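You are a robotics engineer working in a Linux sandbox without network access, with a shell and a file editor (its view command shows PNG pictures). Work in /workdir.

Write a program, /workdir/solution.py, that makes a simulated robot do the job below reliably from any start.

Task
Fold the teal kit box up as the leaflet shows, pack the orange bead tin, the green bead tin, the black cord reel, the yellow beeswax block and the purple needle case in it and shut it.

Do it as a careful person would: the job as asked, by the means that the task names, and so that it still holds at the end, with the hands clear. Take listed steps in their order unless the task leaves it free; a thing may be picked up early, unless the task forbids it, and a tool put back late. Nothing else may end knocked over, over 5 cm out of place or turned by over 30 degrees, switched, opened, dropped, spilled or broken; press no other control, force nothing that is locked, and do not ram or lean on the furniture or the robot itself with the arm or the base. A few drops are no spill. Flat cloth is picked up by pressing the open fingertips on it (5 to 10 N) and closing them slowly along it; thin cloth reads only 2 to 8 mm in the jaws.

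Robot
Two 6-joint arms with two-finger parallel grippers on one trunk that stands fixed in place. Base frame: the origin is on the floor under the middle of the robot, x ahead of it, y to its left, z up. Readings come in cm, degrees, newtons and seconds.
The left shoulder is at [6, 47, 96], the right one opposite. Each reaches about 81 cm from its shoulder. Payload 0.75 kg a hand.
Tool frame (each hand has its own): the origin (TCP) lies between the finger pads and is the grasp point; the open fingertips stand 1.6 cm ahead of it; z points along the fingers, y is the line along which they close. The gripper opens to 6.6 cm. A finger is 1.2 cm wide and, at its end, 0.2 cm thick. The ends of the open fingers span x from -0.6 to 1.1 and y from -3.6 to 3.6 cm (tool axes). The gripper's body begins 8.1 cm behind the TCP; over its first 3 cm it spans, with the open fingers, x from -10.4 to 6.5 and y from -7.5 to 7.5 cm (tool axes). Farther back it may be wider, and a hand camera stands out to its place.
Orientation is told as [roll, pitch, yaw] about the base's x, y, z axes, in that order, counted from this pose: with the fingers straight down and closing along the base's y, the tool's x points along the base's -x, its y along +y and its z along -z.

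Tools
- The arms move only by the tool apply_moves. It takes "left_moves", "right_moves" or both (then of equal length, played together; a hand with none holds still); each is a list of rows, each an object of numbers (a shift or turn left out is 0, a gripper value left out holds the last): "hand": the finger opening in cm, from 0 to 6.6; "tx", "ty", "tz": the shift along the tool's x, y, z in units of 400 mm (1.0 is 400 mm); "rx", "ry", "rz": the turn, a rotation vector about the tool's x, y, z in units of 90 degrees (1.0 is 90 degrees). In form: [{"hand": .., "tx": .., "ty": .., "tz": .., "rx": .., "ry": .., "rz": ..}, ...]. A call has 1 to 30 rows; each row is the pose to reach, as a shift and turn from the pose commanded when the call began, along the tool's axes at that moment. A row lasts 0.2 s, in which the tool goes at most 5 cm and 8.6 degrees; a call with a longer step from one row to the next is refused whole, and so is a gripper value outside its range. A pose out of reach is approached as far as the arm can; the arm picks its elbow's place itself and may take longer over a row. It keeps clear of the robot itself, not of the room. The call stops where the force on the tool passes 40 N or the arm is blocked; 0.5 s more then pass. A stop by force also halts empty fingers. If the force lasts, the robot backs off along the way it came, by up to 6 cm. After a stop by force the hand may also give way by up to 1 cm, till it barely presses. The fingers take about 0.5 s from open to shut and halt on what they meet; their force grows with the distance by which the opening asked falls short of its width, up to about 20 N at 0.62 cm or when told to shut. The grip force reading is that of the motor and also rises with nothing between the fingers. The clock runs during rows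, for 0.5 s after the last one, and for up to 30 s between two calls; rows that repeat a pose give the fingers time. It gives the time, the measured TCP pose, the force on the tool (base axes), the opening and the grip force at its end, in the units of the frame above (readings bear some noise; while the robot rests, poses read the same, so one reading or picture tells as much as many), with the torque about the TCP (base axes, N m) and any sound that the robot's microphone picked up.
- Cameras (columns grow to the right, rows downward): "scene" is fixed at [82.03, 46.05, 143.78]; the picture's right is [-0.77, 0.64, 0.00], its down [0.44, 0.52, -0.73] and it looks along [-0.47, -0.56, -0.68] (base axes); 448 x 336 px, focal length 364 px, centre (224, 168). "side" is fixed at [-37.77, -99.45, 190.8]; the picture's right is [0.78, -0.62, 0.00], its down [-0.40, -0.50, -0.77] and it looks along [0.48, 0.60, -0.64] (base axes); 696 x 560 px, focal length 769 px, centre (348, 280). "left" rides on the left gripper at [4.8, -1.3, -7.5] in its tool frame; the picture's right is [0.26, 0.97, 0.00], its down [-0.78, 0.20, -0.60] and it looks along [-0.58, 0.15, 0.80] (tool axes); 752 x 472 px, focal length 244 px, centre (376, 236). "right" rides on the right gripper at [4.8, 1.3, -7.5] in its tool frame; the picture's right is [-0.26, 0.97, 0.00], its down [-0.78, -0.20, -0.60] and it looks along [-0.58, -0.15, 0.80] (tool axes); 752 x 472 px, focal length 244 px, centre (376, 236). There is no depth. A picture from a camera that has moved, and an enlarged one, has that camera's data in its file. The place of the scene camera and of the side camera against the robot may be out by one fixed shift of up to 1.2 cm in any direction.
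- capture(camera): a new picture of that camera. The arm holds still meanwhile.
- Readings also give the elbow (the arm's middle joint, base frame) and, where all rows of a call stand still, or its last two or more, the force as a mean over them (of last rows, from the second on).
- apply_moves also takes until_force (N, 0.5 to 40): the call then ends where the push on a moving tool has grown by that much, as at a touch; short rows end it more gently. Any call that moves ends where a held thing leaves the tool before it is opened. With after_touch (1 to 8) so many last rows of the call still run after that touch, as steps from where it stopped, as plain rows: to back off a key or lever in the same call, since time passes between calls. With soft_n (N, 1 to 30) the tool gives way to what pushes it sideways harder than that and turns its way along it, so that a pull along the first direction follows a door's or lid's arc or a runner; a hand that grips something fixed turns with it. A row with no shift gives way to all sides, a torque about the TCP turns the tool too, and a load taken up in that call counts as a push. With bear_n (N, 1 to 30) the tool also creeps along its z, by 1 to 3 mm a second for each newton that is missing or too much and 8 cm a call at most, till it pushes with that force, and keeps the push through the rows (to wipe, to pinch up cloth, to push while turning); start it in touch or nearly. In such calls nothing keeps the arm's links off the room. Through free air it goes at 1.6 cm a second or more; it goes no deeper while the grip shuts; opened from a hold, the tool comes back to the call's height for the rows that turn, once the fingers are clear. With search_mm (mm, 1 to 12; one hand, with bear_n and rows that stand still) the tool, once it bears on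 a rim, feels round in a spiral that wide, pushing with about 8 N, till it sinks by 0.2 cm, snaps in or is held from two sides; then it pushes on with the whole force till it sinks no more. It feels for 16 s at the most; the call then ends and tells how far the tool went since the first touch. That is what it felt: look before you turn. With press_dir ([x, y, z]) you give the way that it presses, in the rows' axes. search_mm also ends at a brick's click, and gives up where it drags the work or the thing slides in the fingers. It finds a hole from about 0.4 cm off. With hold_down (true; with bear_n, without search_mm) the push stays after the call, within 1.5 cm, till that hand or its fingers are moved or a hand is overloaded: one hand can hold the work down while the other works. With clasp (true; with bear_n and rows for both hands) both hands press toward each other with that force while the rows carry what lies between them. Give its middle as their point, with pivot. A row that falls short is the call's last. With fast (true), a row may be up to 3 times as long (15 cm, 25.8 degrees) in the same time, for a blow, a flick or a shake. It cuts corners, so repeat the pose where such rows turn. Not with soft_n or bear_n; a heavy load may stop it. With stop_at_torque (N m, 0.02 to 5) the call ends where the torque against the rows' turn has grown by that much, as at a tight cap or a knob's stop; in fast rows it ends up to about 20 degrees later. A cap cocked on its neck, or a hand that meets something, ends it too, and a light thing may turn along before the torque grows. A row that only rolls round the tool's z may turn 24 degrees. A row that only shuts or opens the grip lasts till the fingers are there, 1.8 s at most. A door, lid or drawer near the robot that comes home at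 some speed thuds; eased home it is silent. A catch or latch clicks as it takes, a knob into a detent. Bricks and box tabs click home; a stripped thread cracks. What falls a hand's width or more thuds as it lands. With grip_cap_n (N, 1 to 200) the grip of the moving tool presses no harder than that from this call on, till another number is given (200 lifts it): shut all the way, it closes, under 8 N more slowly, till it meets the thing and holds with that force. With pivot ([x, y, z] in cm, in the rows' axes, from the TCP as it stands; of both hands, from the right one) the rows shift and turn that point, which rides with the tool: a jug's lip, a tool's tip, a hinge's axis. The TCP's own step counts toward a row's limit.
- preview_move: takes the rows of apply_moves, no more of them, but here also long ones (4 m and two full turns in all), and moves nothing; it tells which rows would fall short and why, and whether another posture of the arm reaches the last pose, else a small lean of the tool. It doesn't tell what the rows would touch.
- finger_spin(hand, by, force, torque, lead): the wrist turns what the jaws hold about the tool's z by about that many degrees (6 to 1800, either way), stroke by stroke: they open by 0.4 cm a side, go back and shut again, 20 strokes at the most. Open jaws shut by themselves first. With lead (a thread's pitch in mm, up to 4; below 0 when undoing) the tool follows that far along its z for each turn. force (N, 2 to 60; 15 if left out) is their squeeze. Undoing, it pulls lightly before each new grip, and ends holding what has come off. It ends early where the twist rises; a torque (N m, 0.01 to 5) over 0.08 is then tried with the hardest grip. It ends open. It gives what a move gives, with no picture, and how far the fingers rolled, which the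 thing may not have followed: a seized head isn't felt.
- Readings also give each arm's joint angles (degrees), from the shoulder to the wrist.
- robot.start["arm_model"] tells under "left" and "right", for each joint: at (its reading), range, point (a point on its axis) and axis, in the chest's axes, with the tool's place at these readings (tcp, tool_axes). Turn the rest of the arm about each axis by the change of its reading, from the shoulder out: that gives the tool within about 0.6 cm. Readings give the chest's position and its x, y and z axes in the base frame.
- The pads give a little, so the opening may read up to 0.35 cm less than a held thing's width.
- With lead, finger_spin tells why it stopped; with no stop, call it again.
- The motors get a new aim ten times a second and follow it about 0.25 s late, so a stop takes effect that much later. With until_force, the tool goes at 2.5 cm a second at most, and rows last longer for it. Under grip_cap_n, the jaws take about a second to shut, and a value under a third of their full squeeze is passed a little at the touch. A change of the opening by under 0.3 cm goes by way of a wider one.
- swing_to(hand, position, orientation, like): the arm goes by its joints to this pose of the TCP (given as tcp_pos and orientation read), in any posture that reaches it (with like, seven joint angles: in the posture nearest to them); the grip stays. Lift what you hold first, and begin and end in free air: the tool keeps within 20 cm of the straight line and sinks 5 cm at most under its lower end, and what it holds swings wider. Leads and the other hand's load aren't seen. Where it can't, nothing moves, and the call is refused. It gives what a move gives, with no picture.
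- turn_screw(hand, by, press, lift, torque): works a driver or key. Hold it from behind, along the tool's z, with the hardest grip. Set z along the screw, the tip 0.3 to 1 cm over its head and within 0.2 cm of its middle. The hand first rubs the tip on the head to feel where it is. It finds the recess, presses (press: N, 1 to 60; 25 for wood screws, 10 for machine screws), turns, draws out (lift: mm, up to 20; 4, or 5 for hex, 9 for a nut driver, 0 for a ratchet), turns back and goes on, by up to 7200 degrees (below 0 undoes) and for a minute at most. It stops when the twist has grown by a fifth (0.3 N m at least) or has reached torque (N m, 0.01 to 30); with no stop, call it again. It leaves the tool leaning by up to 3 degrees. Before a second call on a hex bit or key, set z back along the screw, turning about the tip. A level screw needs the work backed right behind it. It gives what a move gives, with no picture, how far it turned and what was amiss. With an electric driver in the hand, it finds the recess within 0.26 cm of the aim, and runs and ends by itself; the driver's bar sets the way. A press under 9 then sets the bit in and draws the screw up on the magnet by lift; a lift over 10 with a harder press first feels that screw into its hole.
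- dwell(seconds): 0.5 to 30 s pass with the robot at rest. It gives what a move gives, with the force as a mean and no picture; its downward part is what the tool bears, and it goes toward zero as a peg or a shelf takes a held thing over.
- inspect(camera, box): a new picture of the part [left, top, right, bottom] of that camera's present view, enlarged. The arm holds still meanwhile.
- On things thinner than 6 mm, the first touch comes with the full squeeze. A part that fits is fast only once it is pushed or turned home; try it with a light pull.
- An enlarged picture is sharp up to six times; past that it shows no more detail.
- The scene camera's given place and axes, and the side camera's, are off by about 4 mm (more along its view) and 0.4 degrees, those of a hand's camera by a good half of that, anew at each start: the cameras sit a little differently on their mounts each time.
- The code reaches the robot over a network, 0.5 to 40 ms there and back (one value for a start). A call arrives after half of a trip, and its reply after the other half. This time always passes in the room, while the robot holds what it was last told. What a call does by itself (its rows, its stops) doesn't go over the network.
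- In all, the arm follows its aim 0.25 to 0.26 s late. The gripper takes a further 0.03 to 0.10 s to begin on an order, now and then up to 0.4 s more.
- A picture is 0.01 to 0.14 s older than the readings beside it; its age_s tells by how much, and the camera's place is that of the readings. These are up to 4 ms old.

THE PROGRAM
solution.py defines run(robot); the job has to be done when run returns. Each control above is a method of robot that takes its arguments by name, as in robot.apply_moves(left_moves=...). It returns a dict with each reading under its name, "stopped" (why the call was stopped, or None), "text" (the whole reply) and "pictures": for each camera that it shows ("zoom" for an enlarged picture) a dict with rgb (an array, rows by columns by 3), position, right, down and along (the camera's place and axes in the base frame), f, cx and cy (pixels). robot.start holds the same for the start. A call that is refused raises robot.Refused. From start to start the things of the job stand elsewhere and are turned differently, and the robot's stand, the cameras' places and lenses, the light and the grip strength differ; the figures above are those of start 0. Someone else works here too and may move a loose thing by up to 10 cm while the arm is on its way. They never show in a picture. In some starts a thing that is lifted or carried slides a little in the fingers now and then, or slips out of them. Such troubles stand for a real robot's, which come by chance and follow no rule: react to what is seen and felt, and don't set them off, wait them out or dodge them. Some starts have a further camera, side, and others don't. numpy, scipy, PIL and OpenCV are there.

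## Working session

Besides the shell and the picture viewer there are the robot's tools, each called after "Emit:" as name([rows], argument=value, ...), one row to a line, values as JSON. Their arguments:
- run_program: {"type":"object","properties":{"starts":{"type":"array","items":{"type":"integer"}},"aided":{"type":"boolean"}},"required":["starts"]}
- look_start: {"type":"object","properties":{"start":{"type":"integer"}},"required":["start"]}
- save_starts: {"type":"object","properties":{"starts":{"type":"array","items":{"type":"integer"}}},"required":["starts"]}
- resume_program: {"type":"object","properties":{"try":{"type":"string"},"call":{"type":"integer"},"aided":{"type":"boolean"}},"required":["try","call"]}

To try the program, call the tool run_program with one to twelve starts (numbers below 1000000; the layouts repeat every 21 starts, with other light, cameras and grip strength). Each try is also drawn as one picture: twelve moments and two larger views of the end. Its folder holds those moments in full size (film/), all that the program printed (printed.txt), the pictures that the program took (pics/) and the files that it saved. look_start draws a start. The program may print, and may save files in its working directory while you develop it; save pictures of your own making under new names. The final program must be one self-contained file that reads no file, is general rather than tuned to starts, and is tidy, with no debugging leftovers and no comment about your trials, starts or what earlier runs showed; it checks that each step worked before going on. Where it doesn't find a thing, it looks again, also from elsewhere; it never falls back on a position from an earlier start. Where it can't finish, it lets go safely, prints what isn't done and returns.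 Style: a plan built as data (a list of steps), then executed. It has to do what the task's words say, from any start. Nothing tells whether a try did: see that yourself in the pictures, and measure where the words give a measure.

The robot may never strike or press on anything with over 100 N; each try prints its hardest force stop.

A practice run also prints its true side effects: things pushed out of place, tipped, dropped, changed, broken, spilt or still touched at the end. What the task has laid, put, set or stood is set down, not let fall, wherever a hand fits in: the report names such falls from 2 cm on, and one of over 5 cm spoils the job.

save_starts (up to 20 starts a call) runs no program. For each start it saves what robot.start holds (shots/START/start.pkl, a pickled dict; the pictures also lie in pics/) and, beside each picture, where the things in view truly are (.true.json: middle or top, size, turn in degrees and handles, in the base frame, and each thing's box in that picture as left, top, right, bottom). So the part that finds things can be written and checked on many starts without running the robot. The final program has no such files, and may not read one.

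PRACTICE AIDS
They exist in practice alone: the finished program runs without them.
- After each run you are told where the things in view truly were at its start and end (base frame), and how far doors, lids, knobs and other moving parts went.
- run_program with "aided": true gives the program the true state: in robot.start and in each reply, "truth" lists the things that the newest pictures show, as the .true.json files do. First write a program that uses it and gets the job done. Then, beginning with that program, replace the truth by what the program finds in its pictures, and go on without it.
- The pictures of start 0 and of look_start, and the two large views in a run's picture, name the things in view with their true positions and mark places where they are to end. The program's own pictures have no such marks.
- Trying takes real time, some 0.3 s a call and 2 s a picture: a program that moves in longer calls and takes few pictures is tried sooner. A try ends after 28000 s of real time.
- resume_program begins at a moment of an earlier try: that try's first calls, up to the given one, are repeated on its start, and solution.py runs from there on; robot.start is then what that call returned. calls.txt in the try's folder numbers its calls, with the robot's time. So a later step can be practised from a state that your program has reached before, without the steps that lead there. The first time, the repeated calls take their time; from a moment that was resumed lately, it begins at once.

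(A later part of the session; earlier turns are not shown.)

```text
truly, parts that move: teal kit box right front ear turns from 90 (shut) to 0 (open) degrees: -0 at the start, -22.2 to 142.1 on the way, 89.5 at the end; teal kit box right side turns from 90 (shut) to 0 (open) degrees: 0 at the start, 0 to 144.1 on the way, 89.8 at the end; teal kit box left side turns from 90 (shut) to 0 (open) degrees: 0 at the start, 0 to 149.7 on the way, 89.8 at the end; teal kit box left back ear turns from 90 (shut) to 0 (open) degrees: 0 at the start, -41.7 to 171.7 on the way, 91 at the end; teal kit box left front ear turns from 90 (shut) to 0 (open) degrees: -0 at the start, -41.8 to 137.7 on the way, 89.5 at the end; teal kit box back wall turns from 90 (shut) to 0 (open) degrees: -0 at the start, -0.4 to 87.5 on the way, 87.5 at the end; teal kit box right back ear turns from 90 (shut) to 0 (open) degrees: 0 at the start, -22.2 to 172 on the way, 91.2 at the end; teal kit box front wall turns from 90 (shut) to 0 (open) degrees: -0 at the start, -0.2 to 92.6 on the way, 89.3 at the end
Worked on the left side; left side at 24 degrees.
Worked on the left side; left side at 67 degrees.
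Worked on the left side; left side at 82 degrees.
Worked on the right side; right side at 23 degrees.
Worked on the right side; right side at 66 degrees.
Worked on the left side; left side at 89 degrees.
Worked on the right side; right side at 82 degrees.
Worked on the left front ear; left front ear at 77 degrees.
Broke off work on the right front ear: stopped in row 5 (left hand): the force on the tool passed its limit at 45 N (the readings are from after the stop); the commanded pose is now the measured one.
Worked on the right front ear; right front ear at 80 degrees.
Worked on the left back ear; left back ear at 76 degrees.
Worked on the right back ear; right back ear at 80 degrees.
Worked on the wall top; wall top at 12 degrees; inner wall at 5 degrees.
Worked on the wall top; wall top at 30 degrees; inner wall at 3 degrees.
Worked on the wall top; wall top at 64 degrees; inner wall at 4 degrees.
Worked on the front wall; front wall at 26 degrees.
Worked on the inner wall; front wall at 90 degrees; wall top at 83 degrees; inner wall at 96 degrees; left side at 90 degrees; right side at 90 degrees; left front ear at 90 degrees; right front ear at 90 degrees.
Worked on the left back ear; left back ear at 103 degrees.
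Worked on the right back ear; right back ear at 104 degrees.
Worked on the left wing; left wing at 34 degrees.
Worked on the left wing; left wing at 68 degrees.
Worked on the left wing; left wing at 99 degrees.
Broke off work on the right wing: stopped in row 2 (left hand): the force on the tool passed its limit at 48 N (the readings are from after the stop); the commanded pose is now the measured one.
Worked on the right wing; right wing at -0 degrees.
Worked on the right wing; right wing at 24 degrees.
Worked on the right wing; right wing at 68 degrees.
Worked on the right wing; right wing at 96 degrees.
Worked on the flap; flap at 31 degrees.
Worked on the flap; flap at 68 degrees.
Worked on the back wall; back wall at 32 degrees; lid at 3 degrees.
Worked on the yellow beeswax block.
Worked on the purple needle case.
Worked on the purple needle case.
Worked on the orange bead tin.
Worked on the green bead tin.
Worked on the black cord reel.
Worked on the lid; back wall at 87 degrees; lid at 91 degrees; flap at 63 degrees.

start 79: the program ran to its end; ended at 1340 s after 813 calls; force stops 1, the hardest at 50 N; side effects: none; picture: runs/106_start79/film.png
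truly, at the start (base frame, cm): teal kit box middle [34.0, 27.2, 74.1], turned -93.0 degrees; orange bead tin middle [36.5, -2.0, 75.0], turned 97.0 degrees; teal kit box inside top [34.2, 27.2, 74.3], turned -93.0 degrees; green bead tin middle [49.9, -5.3, 75.0], turned 43.0 degrees; black cord reel middle [29.8, -6.5, 75.1], turned 24.0 degrees; yellow beeswax block middle [34.2, 9.1, 74.9], turned -46.0 degrees; purple needle case middle [42.8, -1.6, 74.8], turned -100.0 degrees; teal kit box right side middle [33.6, 16.4, 74.1], turned to 0.0 degrees (shut 90.0, open 0.0); teal kit box back wall middle [42.6, 26.8, 74.1], turned to -0.0 degrees (shut 90.0, open 0.0); teal kit box right back ear middle [42.1, 16.0, 74.1], turned to 0.0 degrees (shut 90.0, open 0.0); teal kit box front wall middle [25.5, 27.6, 74.1], turned to -0.0 degrees (shut 90.0, open 0.0); teal kit box right front ear middle [24.8, 16.8, 74.1], turned to -0.0 degrees (shut 90.0, open 0.0); teal kit box wall top middle [23.0, 27.7, 74.1], turned to -0.0 degrees (shut 90.0, open 0.0); teal kit box lid middle [50.7, 26.4, 74.1], turned to -0.0 degrees (shut 90.0, open 0.0); teal kit box right lid wing middle [50.5, 16.6, 74.1], turned to 0.0 degrees (shut 90.0, open 0.0); teal kit box left side middle [34.5, 38.0, 74.1], turned to 0.0 degrees (shut 90.0, open 0.0)
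truly, at the end (base frame, cm): teal kit box middle [32.6, 11.1, 74.1], turned -5.0 degrees; orange bead tin middle [28.3, 13.8, 75.3], turned 153.0 degrees; teal kit box inside top [32.6, 11.3, 74.3], turned -5.0 degrees; green bead tin middle [36.4, 12.8, 75.3], turned 38.0 degrees; black cord reel middle [32.5, 13.8, 75.4], turned 87.0 degrees; yellow beeswax block middle [28.8, 9.5, 75.2], turned -6.0 degrees; purple needle case middle [35.0, 8.7, 75.1], turned 173.0 degrees; teal kit box right back ear middle [39.3, 16.5, 76.2], turned to 92.0 degrees (shut 90.0, open 0.0); teal kit box right lid wing middle [40.6, 10.9, 76.5], turned to 99.1 degrees (shut 90.0, open 0.0); teal kit box right side middle [41.2, 10.3, 76.3], turned to 91.4 degrees (shut 90.0, open 0.0); teal kit box back wall middle [33.2, 17.6, 76.3], turned to 87.5 degrees (shut 90.0, open 0.0); teal kit box lid middle [32.7, 11.8, 78.1], turned to 95.7 degrees (shut 90.0, open 0.0); teal kit box left back ear middle [27.0, 17.7, 76.3], turned to 91.0 degrees (shut 90.0, open 0.0); teal kit box right front ear middle [37.9, 4.5, 76.2], turned to 89.6 degrees (shut 90.0, open 0.0); teal kit box wall top middle [32.1, 5.1, 78.4], turned to 94.5 degrees (shut 90.0, open 0.0); teal kit box lid flap middle [32.1, 5.9, 76.1], turned to 83.8 degrees (shut 90.0, open 0.0)
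truly, parts that move: teal kit box right side turns from 90 (shut) to 0 (open) degrees: 0 at the start, 0 to 145.9 on the way, 91.4 at the end; teal kit box back wall turns from 90 (shut) to 0 (open) degrees: -0 at the start, -0.5 to 87.5 on the way, 87.5 at the end; teal kit box right back ear turns from 90 (shut) to 0 (open) degrees: 0 at the start, -27.9 to 172 on the way, 92 at the end; teal kit box front wall turns from 90 (shut) to 0 (open) degrees: -0 at the start, -0.1 to 93 on the way, 89.4 at the end; teal kit box right front ear turns from 90 (shut) to 0 (open) degrees: -0 at the start, -27.9 to 137.3 on the way, 89.6 at the end; teal kit box wall top turns from 90 (shut) to 0 (open) degrees: -0 at the start, -0 to 119.6 on the way, 94.5 at the end; teal kit box lid turns from 90 (shut) to 0 (open) degrees: -0 at the start, -0.5 to 95.7 on the way, 95.7 at the end; teal kit box right lid wing turns from 90 (shut) to 0 (open) degrees: 0 at the start, 0 to 172 on the way, 99.1 at the end
Broke off work on the left side: stopped in row 2 (left hand): the force on the tool passed its limit at 50 N (the readings are from after the stop); the commanded pose is now the measured one.
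Worked on the left side; left side at 0 degrees.
Worked on the left side; left side at 22 degrees.
Worked on the left side; left side at 68 degrees.
Worked on the left side; left side at 81 degrees.
Worked on the left side; left side at 84 degrees.
Worked on the right side; right side at 19 degrees.
Worked on the right side; right side at 67 degrees.
Worked on the right side; right side at 83 degrees.
Worked on the left front ear; left front ear at 79 degrees.
Worked on the right front ear; right front ear at 74 degrees.
Worked on the left back ear; left back ear at 73 degrees.
Worked on the right back ear; right back ear at 79 degrees.
Worked on the wall top; wall top at 13 degrees; inner wall at 3 degrees.
Worked on the wall top; wall top at 32 degrees; inner wall at 10 degrees.
Worked on the wall top; wall top at 61 degrees; inner wall at 9 degrees.
Worked on the front wall; front wall at 27 degrees.
Broke off work on the inner wall: the inner wall's edge is caught on a finger.
Worked on the inner wall; front wall at 51 degrees; wall top at 54 degrees; inner wall at 47 degrees; left side at 84 degrees; right side at 83 degrees; left front ear at 99 degrees; right front ear at 53 degrees.
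Worked on the inner wall; front wall at 90 degrees; wall top at 83 degrees; inner wall at 96 degrees; left side at 90 degrees; right side at 90 degrees; left front ear at 90 degrees; right front ear at 90 degrees.
Worked on the left back ear; left back ear at 103 degrees.
Worked on the right back ear; right back ear at 104 degrees.
Worked on the left wing; left wing at 34 degrees.
Worked on the left wing; left wing at 68 degrees.
Worked on the left wing; left wing at 99 degrees.
Worked on the right wing; right wing at 37 degrees.
Worked on the right wing; right wing at 68 degrees.
Worked on the right wing; right wing at 99 degrees.
Worked on the flap; flap at 35 degrees.
Worked on the flap; flap at 67 degrees.
Worked on the back wall; back wall at 36 degrees; lid at 1 degrees.
Worked on the yellow beeswax block.
Worked on the purple needle case.
Worked on the orange bead tin.
Worked on the green bead tin.
Worked on the black cord reel.
Worked on the lid; back wall at 88 degrees; lid at 91 degrees; flap at 62 degrees.

start 80: the program ran to its end; ended at 1649 s after 991 calls; force stops 3, the hardest at 43 N; side effects: none; picture: runs/106_start80/film.png
truly, at the start (base frame, cm): teal kit box middle [36.7, 18.8, 74.1], turned -72.0 degrees; orange bead tin middle [35.0, 0.7, 75.0], turned -65.0 degrees; teal kit box inside top [36.8, 18.9, 74.3], turned -72.0 degrees; green bead tin middle [55.7, 1.9, 75.0], turned 150.0 degrees; black cord reel middle [38.3, -9.6, 75.1], turned 60.0 degrees; yellow beeswax block middle [28.9, -7.3, 74.9], turned 60.0 degrees; purple needle case middle [48.2, -5.2, 74.8], turned 25.0 degrees; teal kit box left back ear middle [41.5, 31.7, 74.1], turned to 0.0 degrees (shut 90.0, open 0.0); teal kit box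 back wall middle [44.9, 21.4, 74.1], turned to -0.0 degrees (shut 90.0, open 0.0); teal kit box left side middle [33.4, 29.1, 74.1], turned to 0.0 degrees (shut 90.0, open 0.0); teal kit box left lid wing middle [49.8, 33.3, 74.1], turned to 0.0 degrees (shut 90.0, open 0.0); teal kit box lid middle [52.5, 23.9, 74.1], turned to -0.0 degrees (shut 90.0, open 0.0); teal kit box right front ear middle [31.6, 5.9, 74.1], turned to -0.0 degrees (shut 90.0, open 0.0); teal kit box left front ear middle [25.0, 26.4, 74.1], turned to -0.0 degrees (shut 90.0, open 0.0); teal kit box lid flap middle [59.8, 26.2, 74.1], turned to 0.0 degrees (shut 90.0, open 0.0); teal kit box front wall middle [28.5, 16.2, 74.1], turned to -0.0 degrees (shut 90.0, open 0.0)
truly, at the end (base frame, cm): teal kit box middle [41.5, 12.6, 74.1], turned -19.0 degrees; orange bead tin middle [37.9, 16.3, 75.3], turned -45.0 degrees; teal kit box inside top [41.5, 12.8, 74.3], turned -19.0 degrees; green bead tin middle [45.9, 12.3, 75.3], turned -103.0 degrees; black cord reel middle [42.3, 14.9, 75.4], turned 104.0 degrees; yellow beeswax block middle [37.0, 11.7, 75.2], turned 159.0 degrees; purple needle case middle [43.7, 9.5, 75.1], turned -21.0 degrees; teal kit box wall top middle [39.5, 6.8, 78.4], turned to 94.4 degrees (shut 90.0, open 0.0); teal kit box lid middle [41.7, 13.3, 78.2], turned to 95.3 degrees (shut 90.0, open 0.0); teal kit box inner wall middle [39.6, 7.2, 76.3], turned to 84.6 degrees (shut 90.0, open 0.0); teal kit box front wall middle [39.4, 6.5, 76.3], turned to 89.4 degrees (shut 90.0, open 0.0); teal kit box lid flap middle [39.7, 7.6, 76.2], turned to 84.2 degrees (shut 90.0, open 0.0); teal kit box left front ear middle [33.9, 8.8, 76.2], turned to 89.6 degrees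 (shut 90.0, open 0.0); teal kit box right front ear middle [45.0, 4.9, 76.2], turned to 89.6 degrees (shut 90.0, open 0.0); teal kit box left lid wing middle [34.1, 15.7, 76.6], turned to 96.2 degrees (shut 90.0, open 0.0); teal kit box left side middle [33.4, 15.4, 76.3], turned to 91.3 degrees (shut 90.0, open 0.0)
truly, parts that move: teal kit box left back ear turns from 90 (shut) to 0 (open) degrees: 0 at the start, -28 to 172 on the way, 90.9 at the end; teal kit box back wall turns from 90 (shut) to 0 (open) degrees: -0 at the start, -0.4 to 87.4 on the way, 87.4 at the end; teal kit box left side turns from 90 (shut) to 0 (open) degrees: 0 at the start, 0 to 146.6 on the way, 91.3 at the end; teal kit box left lid wing turns from 90 (shut) to 0 (open) degrees: 0 at the start, 0 to 172 on the way, 96.2 at the end; teal kit box lid turns from 90 (shut) to 0 (open) degrees: -0 at the start, -0.4 to 95.3 on the way, 95.3 at the end; teal kit box right front ear turns from 90 (shut) to 0 (open) degrees: -0 at the start, -26 to 142 on the way, 89.6 at the end; teal kit box left front ear turns from 90 (shut) to 0 (open) degrees: -0 at the start, -28 to 147.2 on the way, 89.6 at the end; teal kit box lid flap turns from 90 (shut) to 0 (open) degrees: 0 at the start, 0 to 138.3 on the way, 84.2 at the end
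 left back ear at 80 degrees.
Worked on the right back ear; right back ear at 74 degrees.
Worked on the wall top; wall top at -5 degrees; inner wall at 3 degrees.
Worked on the wall top; wall top at 11 degrees; inner wall at 3 degrees.
Worked on the wall top; wall top at 28 degrees; inner wall at 7 degrees.
Worked on the wall top; wall top at 62 degrees; inner wall at 10 degrees.
Worked on the front wall; front wall at 36 degrees.
Broke off work on the inner wall: stopped in row 4 (left hand): the force on the tool passed its limit at 40 N (the readings are from after the stop); the commanded pose is now the measured one.
Worked on the inner wall; front wall at 52 degrees; wall top at 49 degrees; inner wall at 10 degrees; left side at 68 degrees; right side at 66 degrees; left front ear at 83 degrees; right front ear at 98 degrees.
Worked on the inner wall; front wall at 90 degrees; wall top at 83 degrees; inner wall at 96 degrees; left side at 90 degrees; right side at 90 degrees; left front ear at 90 degrees; right front ear at 90 degrees.
Worked on the left back ear; left back ear at 103 degrees.
Worked on the right back ear; right back ear at 103 degrees.
Worked on the left wing; left wing at 32 degrees.
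Worked on the left wing; left wing at 67 degrees.
Worked on the left wing; left wing at 96 degrees.
Worked on the right wing; right wing at 35 degrees.
Worked on the right wing; right wing at 69 degrees.
Worked on the right wing; right wing at 100 degrees.
Worked on the flap; flap at 33 degrees.
Worked on the flap; flap at 64 degrees.
Worked on the back wall; back wall at 40 degrees; lid at 0 degrees.
Worked on the yellow beeswax block.
Worked on the purple needle case.
Broke off work on the purple needle case: the purple needle case isn't in the hand.
Worked on the purple needle case.
Worked on the purple needle case.
Worked on the orange bead tin.
Worked on the green bead tin.
Worked on the black cord reel.
Broke off work on the lid: the lid doesn't follow the fingers.
Worked on the bent flap; back wall at 36 degrees; lid at 25 degrees; flap at 56 degrees.
Worked on the lid; back wall at 36 degrees; lid at 25 degrees; flap at 56 degrees.
Broke off work on the lid: the lid doesn't follow the fingers.
Worked on the bent flap; back wall at 31 degrees; lid at 33 degrees; flap at 57 degrees.
Worked on the lid; back wall at 31 degrees; lid at 33 degrees; flap at 57 degrees.
Worked on the lid; back wall at 88 degrees; lid at 92 degrees; flap at 69 degrees.

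start 81: the program ran to its end; ended at 1474 s after 847 calls; force stops 2, the hardest at 50 N; side effects: none; picture: runs/106_start81/film.png
truly, at the start (base frame, cm): teal kit box middle [44.6, 14.9, 74.1], turned -7.0 degrees; orange bead tin middle [31.3, -3.2, 75.0], turned 176.0 degrees; teal kit box inside top [44.6, 15.1, 74.3], turned -7.0 degrees; green bead tin middle [39.4, -6.4, 75.0], turned 30.0 degrees; black cord reel middle [47.3, -6.3, 75.1], turned 4.0 degrees; yellow beeswax block middle [61.9, 6.4, 74.9], turned 150.0 degrees; purple needle case middle [54.3, -7.3, 74.8], turned -5.0 degrees; teal kit box left back ear middle [34.9, 24.7, 74.1], turned to 0.0 degrees (shut 90.0, open 0.0); teal kit box left side middle [33.9, 16.3, 74.1], turned to 0.0 degrees (shut 90.0, open 0.0); teal kit box back wall middle [45.7, 23.5, 74.1], turned to -0.0 degrees (shut 90.0, open 0.0); teal kit box left lid wing middle [37.0, 32.9, 74.1], turned to 0.0 degrees (shut 90.0, open 0.0); teal kit box left front ear middle [32.8, 7.6, 74.1], turned to -0.0 degrees (shut 90.0, open 0.0); teal kit box lid middle [46.7, 31.4, 74.1], turned to 0.0 degrees (shut 90.0, open 0.0); teal kit box front wall middle [43.5, 6.4, 74.1], turned to -0.0 degrees (shut 90.0, open 0.0); teal kit box wall top middle [43.2, 4.0, 74.1], turned to 0.0 degrees (shut 90.0, open 0.0); teal kit box inner wall middle [42.9, 1.5, 74.1], turned to 0.0 degrees (shut 90.0, open 0.0)
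truly, at the end (base frame, cm): teal kit box middle [33.9, 16.3, 74.1], turned 0.0 degrees; orange bead tin middle [29.1, 18.7, 75.3], turned 145.0 degrees; teal kit box inside top [33.9, 16.4, 74.3], turned 0.0 degrees; green bead tin middle [38.2, 18.6, 75.3], turned 44.0 degrees; black cord reel middle [33.8, 18.6, 75.4], turned -109.0 degrees; yellow beeswax block middle [30.4, 14.5, 75.2], turned 0.0 degrees; teal kit box right back ear middle [40.1, 22.2, 76.2], turned to 92.6 degrees (shut 90.0, open 0.0); teal kit box right lid wing middle [41.9, 16.7, 76.6], turned to 97.8 degrees (shut 90.0, open 0.0); teal kit box back wall middle [34.0, 22.8, 76.3], turned to 87.5 degrees (shut 90.0, open 0.0); teal kit box right side middle [42.5, 16.2, 76.3], turned to 91.1 degrees (shut 90.0, open 0.0); teal kit box lid middle [33.9, 17.0, 78.2], turned to 94.6 degrees (shut 90.0, open 0.0); teal kit box left back ear middle [27.7, 22.3, 76.3], turned to 92.0 degrees (shut 90.0, open 0.0); teal kit box right front ear middle [39.8, 10.2, 76.2], turned to 89.6 degrees (shut 90.0, open 0.0); teal kit box wall top middle [33.9, 10.2, 78.5], turned to 90.6 degrees (shut 90.0, open 0.0); teal kit box lid flap middle [33.9, 11.0, 76.3], turned to 85.0 degrees (shut 90.0, open 0.0); teal kit box inner wall middle [33.9, 10.6, 76.3], turned to 88.5 degrees (shut 90.0, open 0.0)
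truly, parts that move: teal kit box left back ear turns from 90 (shut) to 0 (open) degrees: 0 at the start, -3 to 172 on the way, 92 at the end; teal kit box left side turns from 90 (shut) to 0 (open) degrees: 0 at the start, 0 to 132 on the way, 89.6 at the end; teal kit box back wall turns from 90 (shut) to 0 (open) degrees: -0 at the start, -0.3 to 87.5 on the way, 87.5 at the end; teal kit box left lid wing turns from 90 (shut) to 0 (open) degrees: 0 at the start, 0 to 172 on the way, 99 at the end; teal kit box left front ear turns from 90 (shut) to 0 (open) degrees: -0 at the start, -2.9 to 142.5 on the way, 89.5 at the end; teal kit box lid turns from 90 (shut) to 0 (open) degrees: 0 at the start, -0.4 to 94.6 on the way, 94.6 at the end; teal kit box front wall turns from 90 (shut) to 0 (open) degrees: -0 at the start, -0.2 to 94.1 on the way, 89.3 at the end; teal kit box wall top turns from 90 (shut) to 0 (open) degrees: 0 at the start, 0 to 115.2 on the way, 90.6 at the end
rees.
Worked on the left side; left side at 68 degrees.
Worked on the left side; left side at 75 degrees.
Worked on the left side; left side at 78 degrees.
Worked on the left side; left side at 79 degrees.
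Worked on the right side; right side at 21 degrees.
Worked on the right side; right side at 68 degrees.
Worked on the right side; right side at 83 degrees.
Worked on the left front ear; left front ear at 82 degrees.
Worked on the right front ear; right front ear at 76 degrees.
Worked on the left back ear; left back ear at 80 degrees.
Worked on the right back ear; right back ear at 78 degrees.
Worked on the wall top; wall top at -3 degrees; inner wall at 6 degrees.
Worked on the wall top; wall top at 10 degrees; inner wall at 0 degrees.
Worked on the wall top; wall top at 24 degrees; inner wall at 5 degrees.
Worked on the wall top; wall top at 61 degrees; inner wall at 6 degrees.
Worked on the front wall; front wall at 28 degrees.
Worked on the inner wall; front wall at 90 degrees; wall top at 83 degrees; inner wall at 96 degrees; left side at 90 degrees; right side at 90 degrees; left front ear at 90 degrees; right front ear at 90 degrees.
Worked on the left back ear; left back ear at 103 degrees.
Worked on the right back ear; right back ear at 104 degrees.
Worked on the left wing; left wing at 36 degrees.
Worked on the left wing; left wing at 68 degrees.
Worked on the left wing; left wing at 99 degrees.
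Worked on the right wing; right wing at 38 degrees.
Worked on the right wing; right wing at 68 degrees.
Worked on the right wing; right wing at 98 degrees.
Broke off work on the flap: stopped in row 2 (left hand): the force on the tool passed its limit at 49 N (the readings are from after the stop); the commanded pose is now the measured one.
Worked on the flap; flap at 1 degrees.
Broke off work on the flap: stopped in row 2 (left hand): the force on the tool passed its limit at 50 N (the readings are from after the stop); the commanded pose is now the measured one.
Worked on the flap; flap at 1 degrees.
Worked on the flap; flap at 29 degrees.
Worked on the flap; flap at 67 degrees.
Worked on the back wall; back wall at 36 degrees; lid at 1 degrees.
Worked on the yellow beeswax block.
Worked on the purple needle case.
Worked on the purple needle case.
Worked on the orange bead tin.
Worked on the orange bead tin.
Worked on the green bead tin.
Worked on the black cord reel.
Worked on the lid; back wall at 88 degrees; lid at 90 degrees; flap at 86 degrees.

start 82: the program ran to its end; ended at 1766 s after 942 calls; force stops 1, the hardest at 47 N; side effects: none; picture: runs/106_start82/film.png
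truly, at the start (base frame, cm): teal kit box middle [53.3, 17.4, 74.1], turned 3.0 degrees; orange bead tin middle [40.4, -2.3, 75.0], turned -172.0 degrees; teal kit box inside top [53.3, 17.6, 74.3], turned 3.0 degrees; green bead tin middle [50.9, -15.4, 75.0], turned 52.0 degrees; black cord reel middle [31.3, -6.4, 75.1], turned 82.0 degrees; yellow beeswax block middle [32.2, -16.3, 74.9], turned 10.0 degrees; purple needle case middle [54.1, -6.1, 74.8], turned -168.0 degrees; teal kit box left side middle [42.5, 16.8, 74.1], turned to 0.0 degrees (shut 90.0, open 0.0); teal kit box left back ear middle [42.0, 25.3, 74.1], turned to 0.0 degrees (shut 90.0, open 0.0); teal kit box left front ear middle [43.0, 8.0, 74.1], turned to -0.0 degrees (shut 90.0, open 0.0); teal kit box left lid wing middle [42.5, 33.7, 74.1], turned to 0.0 degrees (shut 90.0, open 0.0); teal kit box back wall middle [52.8, 26.0, 74.1], turned to 0.0 degrees (shut 90.0, open 0.0); teal kit box front wall middle [53.8, 8.9, 74.1], turned to -0.0 degrees (shut 90.0, open 0.0); teal kit box lid middle [52.3, 34.0, 74.1], turned to 0.0 degrees (shut 90.0, open 0.0); teal kit box wall top middle [54.0, 6.4, 74.1], turned to 0.0 degrees (shut 90.0, open 0.0); teal kit box inner wall middle [54.1, 3.9, 74.1], turned to 0.0 degrees (shut 90.0, open 0.0)
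truly, at the end (base frame, cm): teal kit box middle [34.3, 13.7, 74.1], turned -8.0 degrees; orange bead tin middle [30.0, 16.7, 75.3], turned -161.0 degrees; teal kit box inside top [34.3, 13.9, 74.3], turned -8.0 degrees; green bead tin middle [38.5, 14.4, 75.3], turned 54.0 degrees; black cord reel middle [34.4, 16.1, 75.4], turned 134.0 degrees; yellow beeswax block middle [30.0, 12.5, 75.2], turned 172.0 degrees; purple needle case middle [36.8, 11.2, 75.1], turned 173.0 degrees; teal kit box right back ear middle [41.2, 18.9, 76.3], turned to 90.0 degrees (shut 90.0, open 0.0); teal kit box right lid wing middle [42.3, 13.2, 76.5], turned to 98.9 degrees (shut 90.0, open 0.0); teal kit box back wall middle [35.2, 20.2, 76.3], turned to 87.4 degrees (shut 90.0, open 0.0); teal kit box right side middle [42.9, 12.6, 76.3], turned to 90.8 degrees (shut 90.0, open 0.0); teal kit box lid middle [34.4, 14.4, 78.1], turned to 95.7 degrees (shut 90.0, open 0.0); teal kit box left back ear middle [28.9, 20.6, 76.3], turned to 89.4 degrees (shut 90.0, open 0.0); teal kit box right front ear middle [39.4, 6.9, 76.3], turned to 89.6 degrees (shut 90.0, open 0.0); teal kit box wall top middle [33.5, 7.7, 78.5], turned to 88.7 degrees (shut 90.0, open 0.0); teal kit box lid flap middle [33.6, 8.5, 76.1], turned to 83.8 degrees (shut 90.0, open 0.0)
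truly, parts that move: teal kit box left side turns from 90 (shut) to 0 (open) degrees: 0 at the start, 0 to 143.3 on the way, 89.8 at the end; teal kit box left back ear turns from 90 (shut) to 0 (open) degrees: 0 at the start, -20.9 to 172 on the way, 89.4 at the end; teal kit box left front ear turns from 90 (shut) to 0 (open) degrees: -0 at the start, -20.9 to 145.5 on the way, 89.5 at the end; teal kit box left lid wing turns from 90 (shut) to 0 (open) degrees: 0 at the start, 0 to 172 on the way, 96.9 at the end; teal kit box back wall turns from 90 (shut) to 0 (open) degrees: 0 at the start, -0.3 to 87.4 on the way, 87.4 at the end; teal kit box front wall turns from 90 (shut) to 0 (open) degrees: -0 at the start, -0.2 to 92.8 on the way, 89.3 at the end; teal kit box lid turns from 90 (shut) to 0 (open) degrees: 0 at the start, -0.3 to 95.8 on the way, 95.7 at the end; teal kit box wall top turns from 90 (shut) to 0 (open) degrees: 0 at the start, -0.1 to 117.5 on the way, 88.7 at the end
 side; right side at 29 degrees.
Worked on the right side; right side at 69 degrees.
Worked on the right side; right side at 68 degrees.
Worked on the right side; right side at 69 degrees.
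Worked on the right side; right side at 68 degrees.
Worked on the right side; right side at 68 degrees.
Worked on the right side; right side at 69 degrees.
Worked on the right side; right side at 85 degrees.
Worked on the left front ear; left front ear at 81 degrees.
Worked on the right front ear; right front ear at 78 degrees.
Worked on the left back ear; left back ear at 81 degrees.
Worked on the right back ear; right back ear at 80 degrees.
Worked on the wall top; wall top at -3 degrees; inner wall at 2 degrees.
Worked on the wall top; wall top at 7 degrees; inner wall at 5 degrees.
Worked on the wall top; wall top at 22 degrees; inner wall at 7 degrees.
Worked on the wall top; wall top at 61 degrees; inner wall at 8 degrees.
Worked on the front wall; front wall at 28 degrees.
Worked on the inner wall; front wall at 90 degrees; wall top at 83 degrees; inner wall at 96 degrees; left side at 90 degrees; right side at 90 degrees; left front ear at 90 degrees; right front ear at 90 degrees.
Worked on the left back ear; left back ear at 103 degrees.
Worked on the right back ear; right back ear at 103 degrees.
Worked on the left wing; left wing at 2 degrees.
Broke off work on the left wing: stopped in row 2 (left hand): the force on the tool passed its limit at 47 N (the readings are from after the stop); the commanded pose is now the measured one.
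Worked on the left wing; left wing at 2 degrees.
Worked on the left wing; left wing at 30 degrees.
Worked on the left wing; left wing at 68 degrees.
Worked on the left wing; left wing at 97 degrees.
Worked on the right wing; right wing at 38 degrees.
Worked on the right wing; right wing at 69 degrees.
Worked on the right wing; right wing at 101 degrees.
Worked on the flap; flap at 40 degrees.
Worked on the flap; flap at 69 degrees.
Worked on the back wall; back wall at 36 degrees; lid at 0 degrees.
Worked on the yellow beeswax block.
Broke off work on the yellow beeswax block: the yellow beeswax block isn't in the hand.
Worked on the yellow beeswax block.
Worked on the yellow beeswax block.
Worked on the purple needle case.
Worked on the purple needle case.
Worked on the orange bead tin.
Worked on the green bead tin.
Worked on the black cord reel.
Worked on the lid; back wall at 88 degrees; lid at 90 degrees; flap at 63 degrees.
```

```bash
cd /workdir; cp solution.py dev/solution_106.py; tail -125 runs/106_start20/calls.txt | cut -c1-200 | head -100; ls runs/106_start20/pics | tail -24
```

```text
693 1159.6 s apply_moves
694 1160.9 s apply_moves
695 1162.2 s swing_to
696 1163.5 s apply_moves
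697 1168.7 s apply_moves
698 1169.6 s apply_moves
699 1170.5 s apply_moves
700 1171.6 s apply_moves
701 1172.5 s apply_moves
702 1173.6 s apply_moves
703 1175.1 s apply_moves
704 1176.0 s apply_moves
705 1177.6 s apply_moves
706 1178.5 s apply_moves
707 1180.5 s apply_moves
708 1182.3 s apply_moves
709 1183.2 s apply_moves
710 1184.0 s apply_moves
711 1185.1 s apply_moves
712 1186.8 s apply_moves
713 1188.1 s apply_moves
714 1189.0 s apply_moves
715 1190.3 s apply_moves
716 1192.4 s swing_to
717 1193.8 s swing_to
718 1193.8 s inspect
719 1195.6 s swing_to
720 1195.6 s inspect
721 1198.6 s swing_to
722 1199.5 s swing_to
723 1201.0 s apply_moves
724 1202.3 s apply_moves
725 1204.2 s apply_moves
726 1205.1 s apply_moves
727 1206.4 s apply_moves
728 1208.1 s apply_moves
729 1209.9 s swing_to
730 1209.9 s inspect
731 1211.9 s swing_to
732 1214.0 s swing_to
733 1215.4 s apply_moves
734 1216.3 s apply_moves
735 1217.2 s apply_moves
736 1218.1 s apply_moves
737 1219.0 s apply_moves
738 1220.3 s apply_moves
739 1221.7 s swing_to
740 1223.0 s apply_moves
741 1228.3 s apply_moves
742 1229.2 s apply_moves
743 1230.2 s apply_moves
744 1231.3 s apply_moves
745 1232.2 s apply_moves
746 1233.3 s apply_moves
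747 1234.8 s apply_moves
748 1235.7 s apply_moves
749 1237.0 s apply_moves
750 1237.9 s apply_moves
751 1239.3 s apply_moves
752 1240.6 s apply_moves
753 1242.0 s apply_moves
754 1243.8 s apply_moves
755 1245.3 s apply_moves
756 1247.2 s apply_moves
757 1248.6 s apply_moves
758 1249.5 s apply_moves
759 1251.7 s apply_moves
760 1253.8 s apply_moves
761 1256.1 s apply_moves
762 1258.2 s apply_moves
763 1259.1 s apply_moves
764 1261.2 s apply_moves
765 1263.0 s apply_moves
766 1263.9 s apply_moves
767 1265.2 s apply_moves
768 1266.5 s apply_moves
769 1267.4 s apply_moves
770 1268.7 s apply_moves
771 1270.0 s apply_moves
772 1271.0 s apply_moves
773 1272.3 s apply_moves
774 1273.6 s apply_moves
775 1274.5 s apply_moves
776 1276.0 s apply_moves
777 1278.1 s swing_to
778 1279.3 s swing_to
779 1279.3 s inspect
780 1281.2 s swing_to
781 1281.2 s inspect
782 1284.5 s swing_to
783 1285.4 s apply_moves
784 1286.7 s apply_moves
785 1287.5 s apply_moves
786 1288.8 s apply_moves
787 1290.0 s apply_moves
788 1291.3 s apply_moves
789 1292.5 s swing_to
790 1292.5 s inspect
791 1294.2 s swing_to
792 1294.2 s inspect
748_zoom.json
748_zoom.png
777_zoom.json
777_zoom.png
779_zoom.json
779_zoom.png
789_zoom.json
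789_zoom.png
839_zoom.json
839_zoom.png
841_zoom.json
841_zoom.png
851_zoom.json
851_zoom.png
853_zoom.json
853_zoom.png
862_zoom.json
862_zoom.png
864_zoom.json
864_zoom.png
873_zoom.json
873_zoom.png
875_zoom.json
875_zoom.png
```

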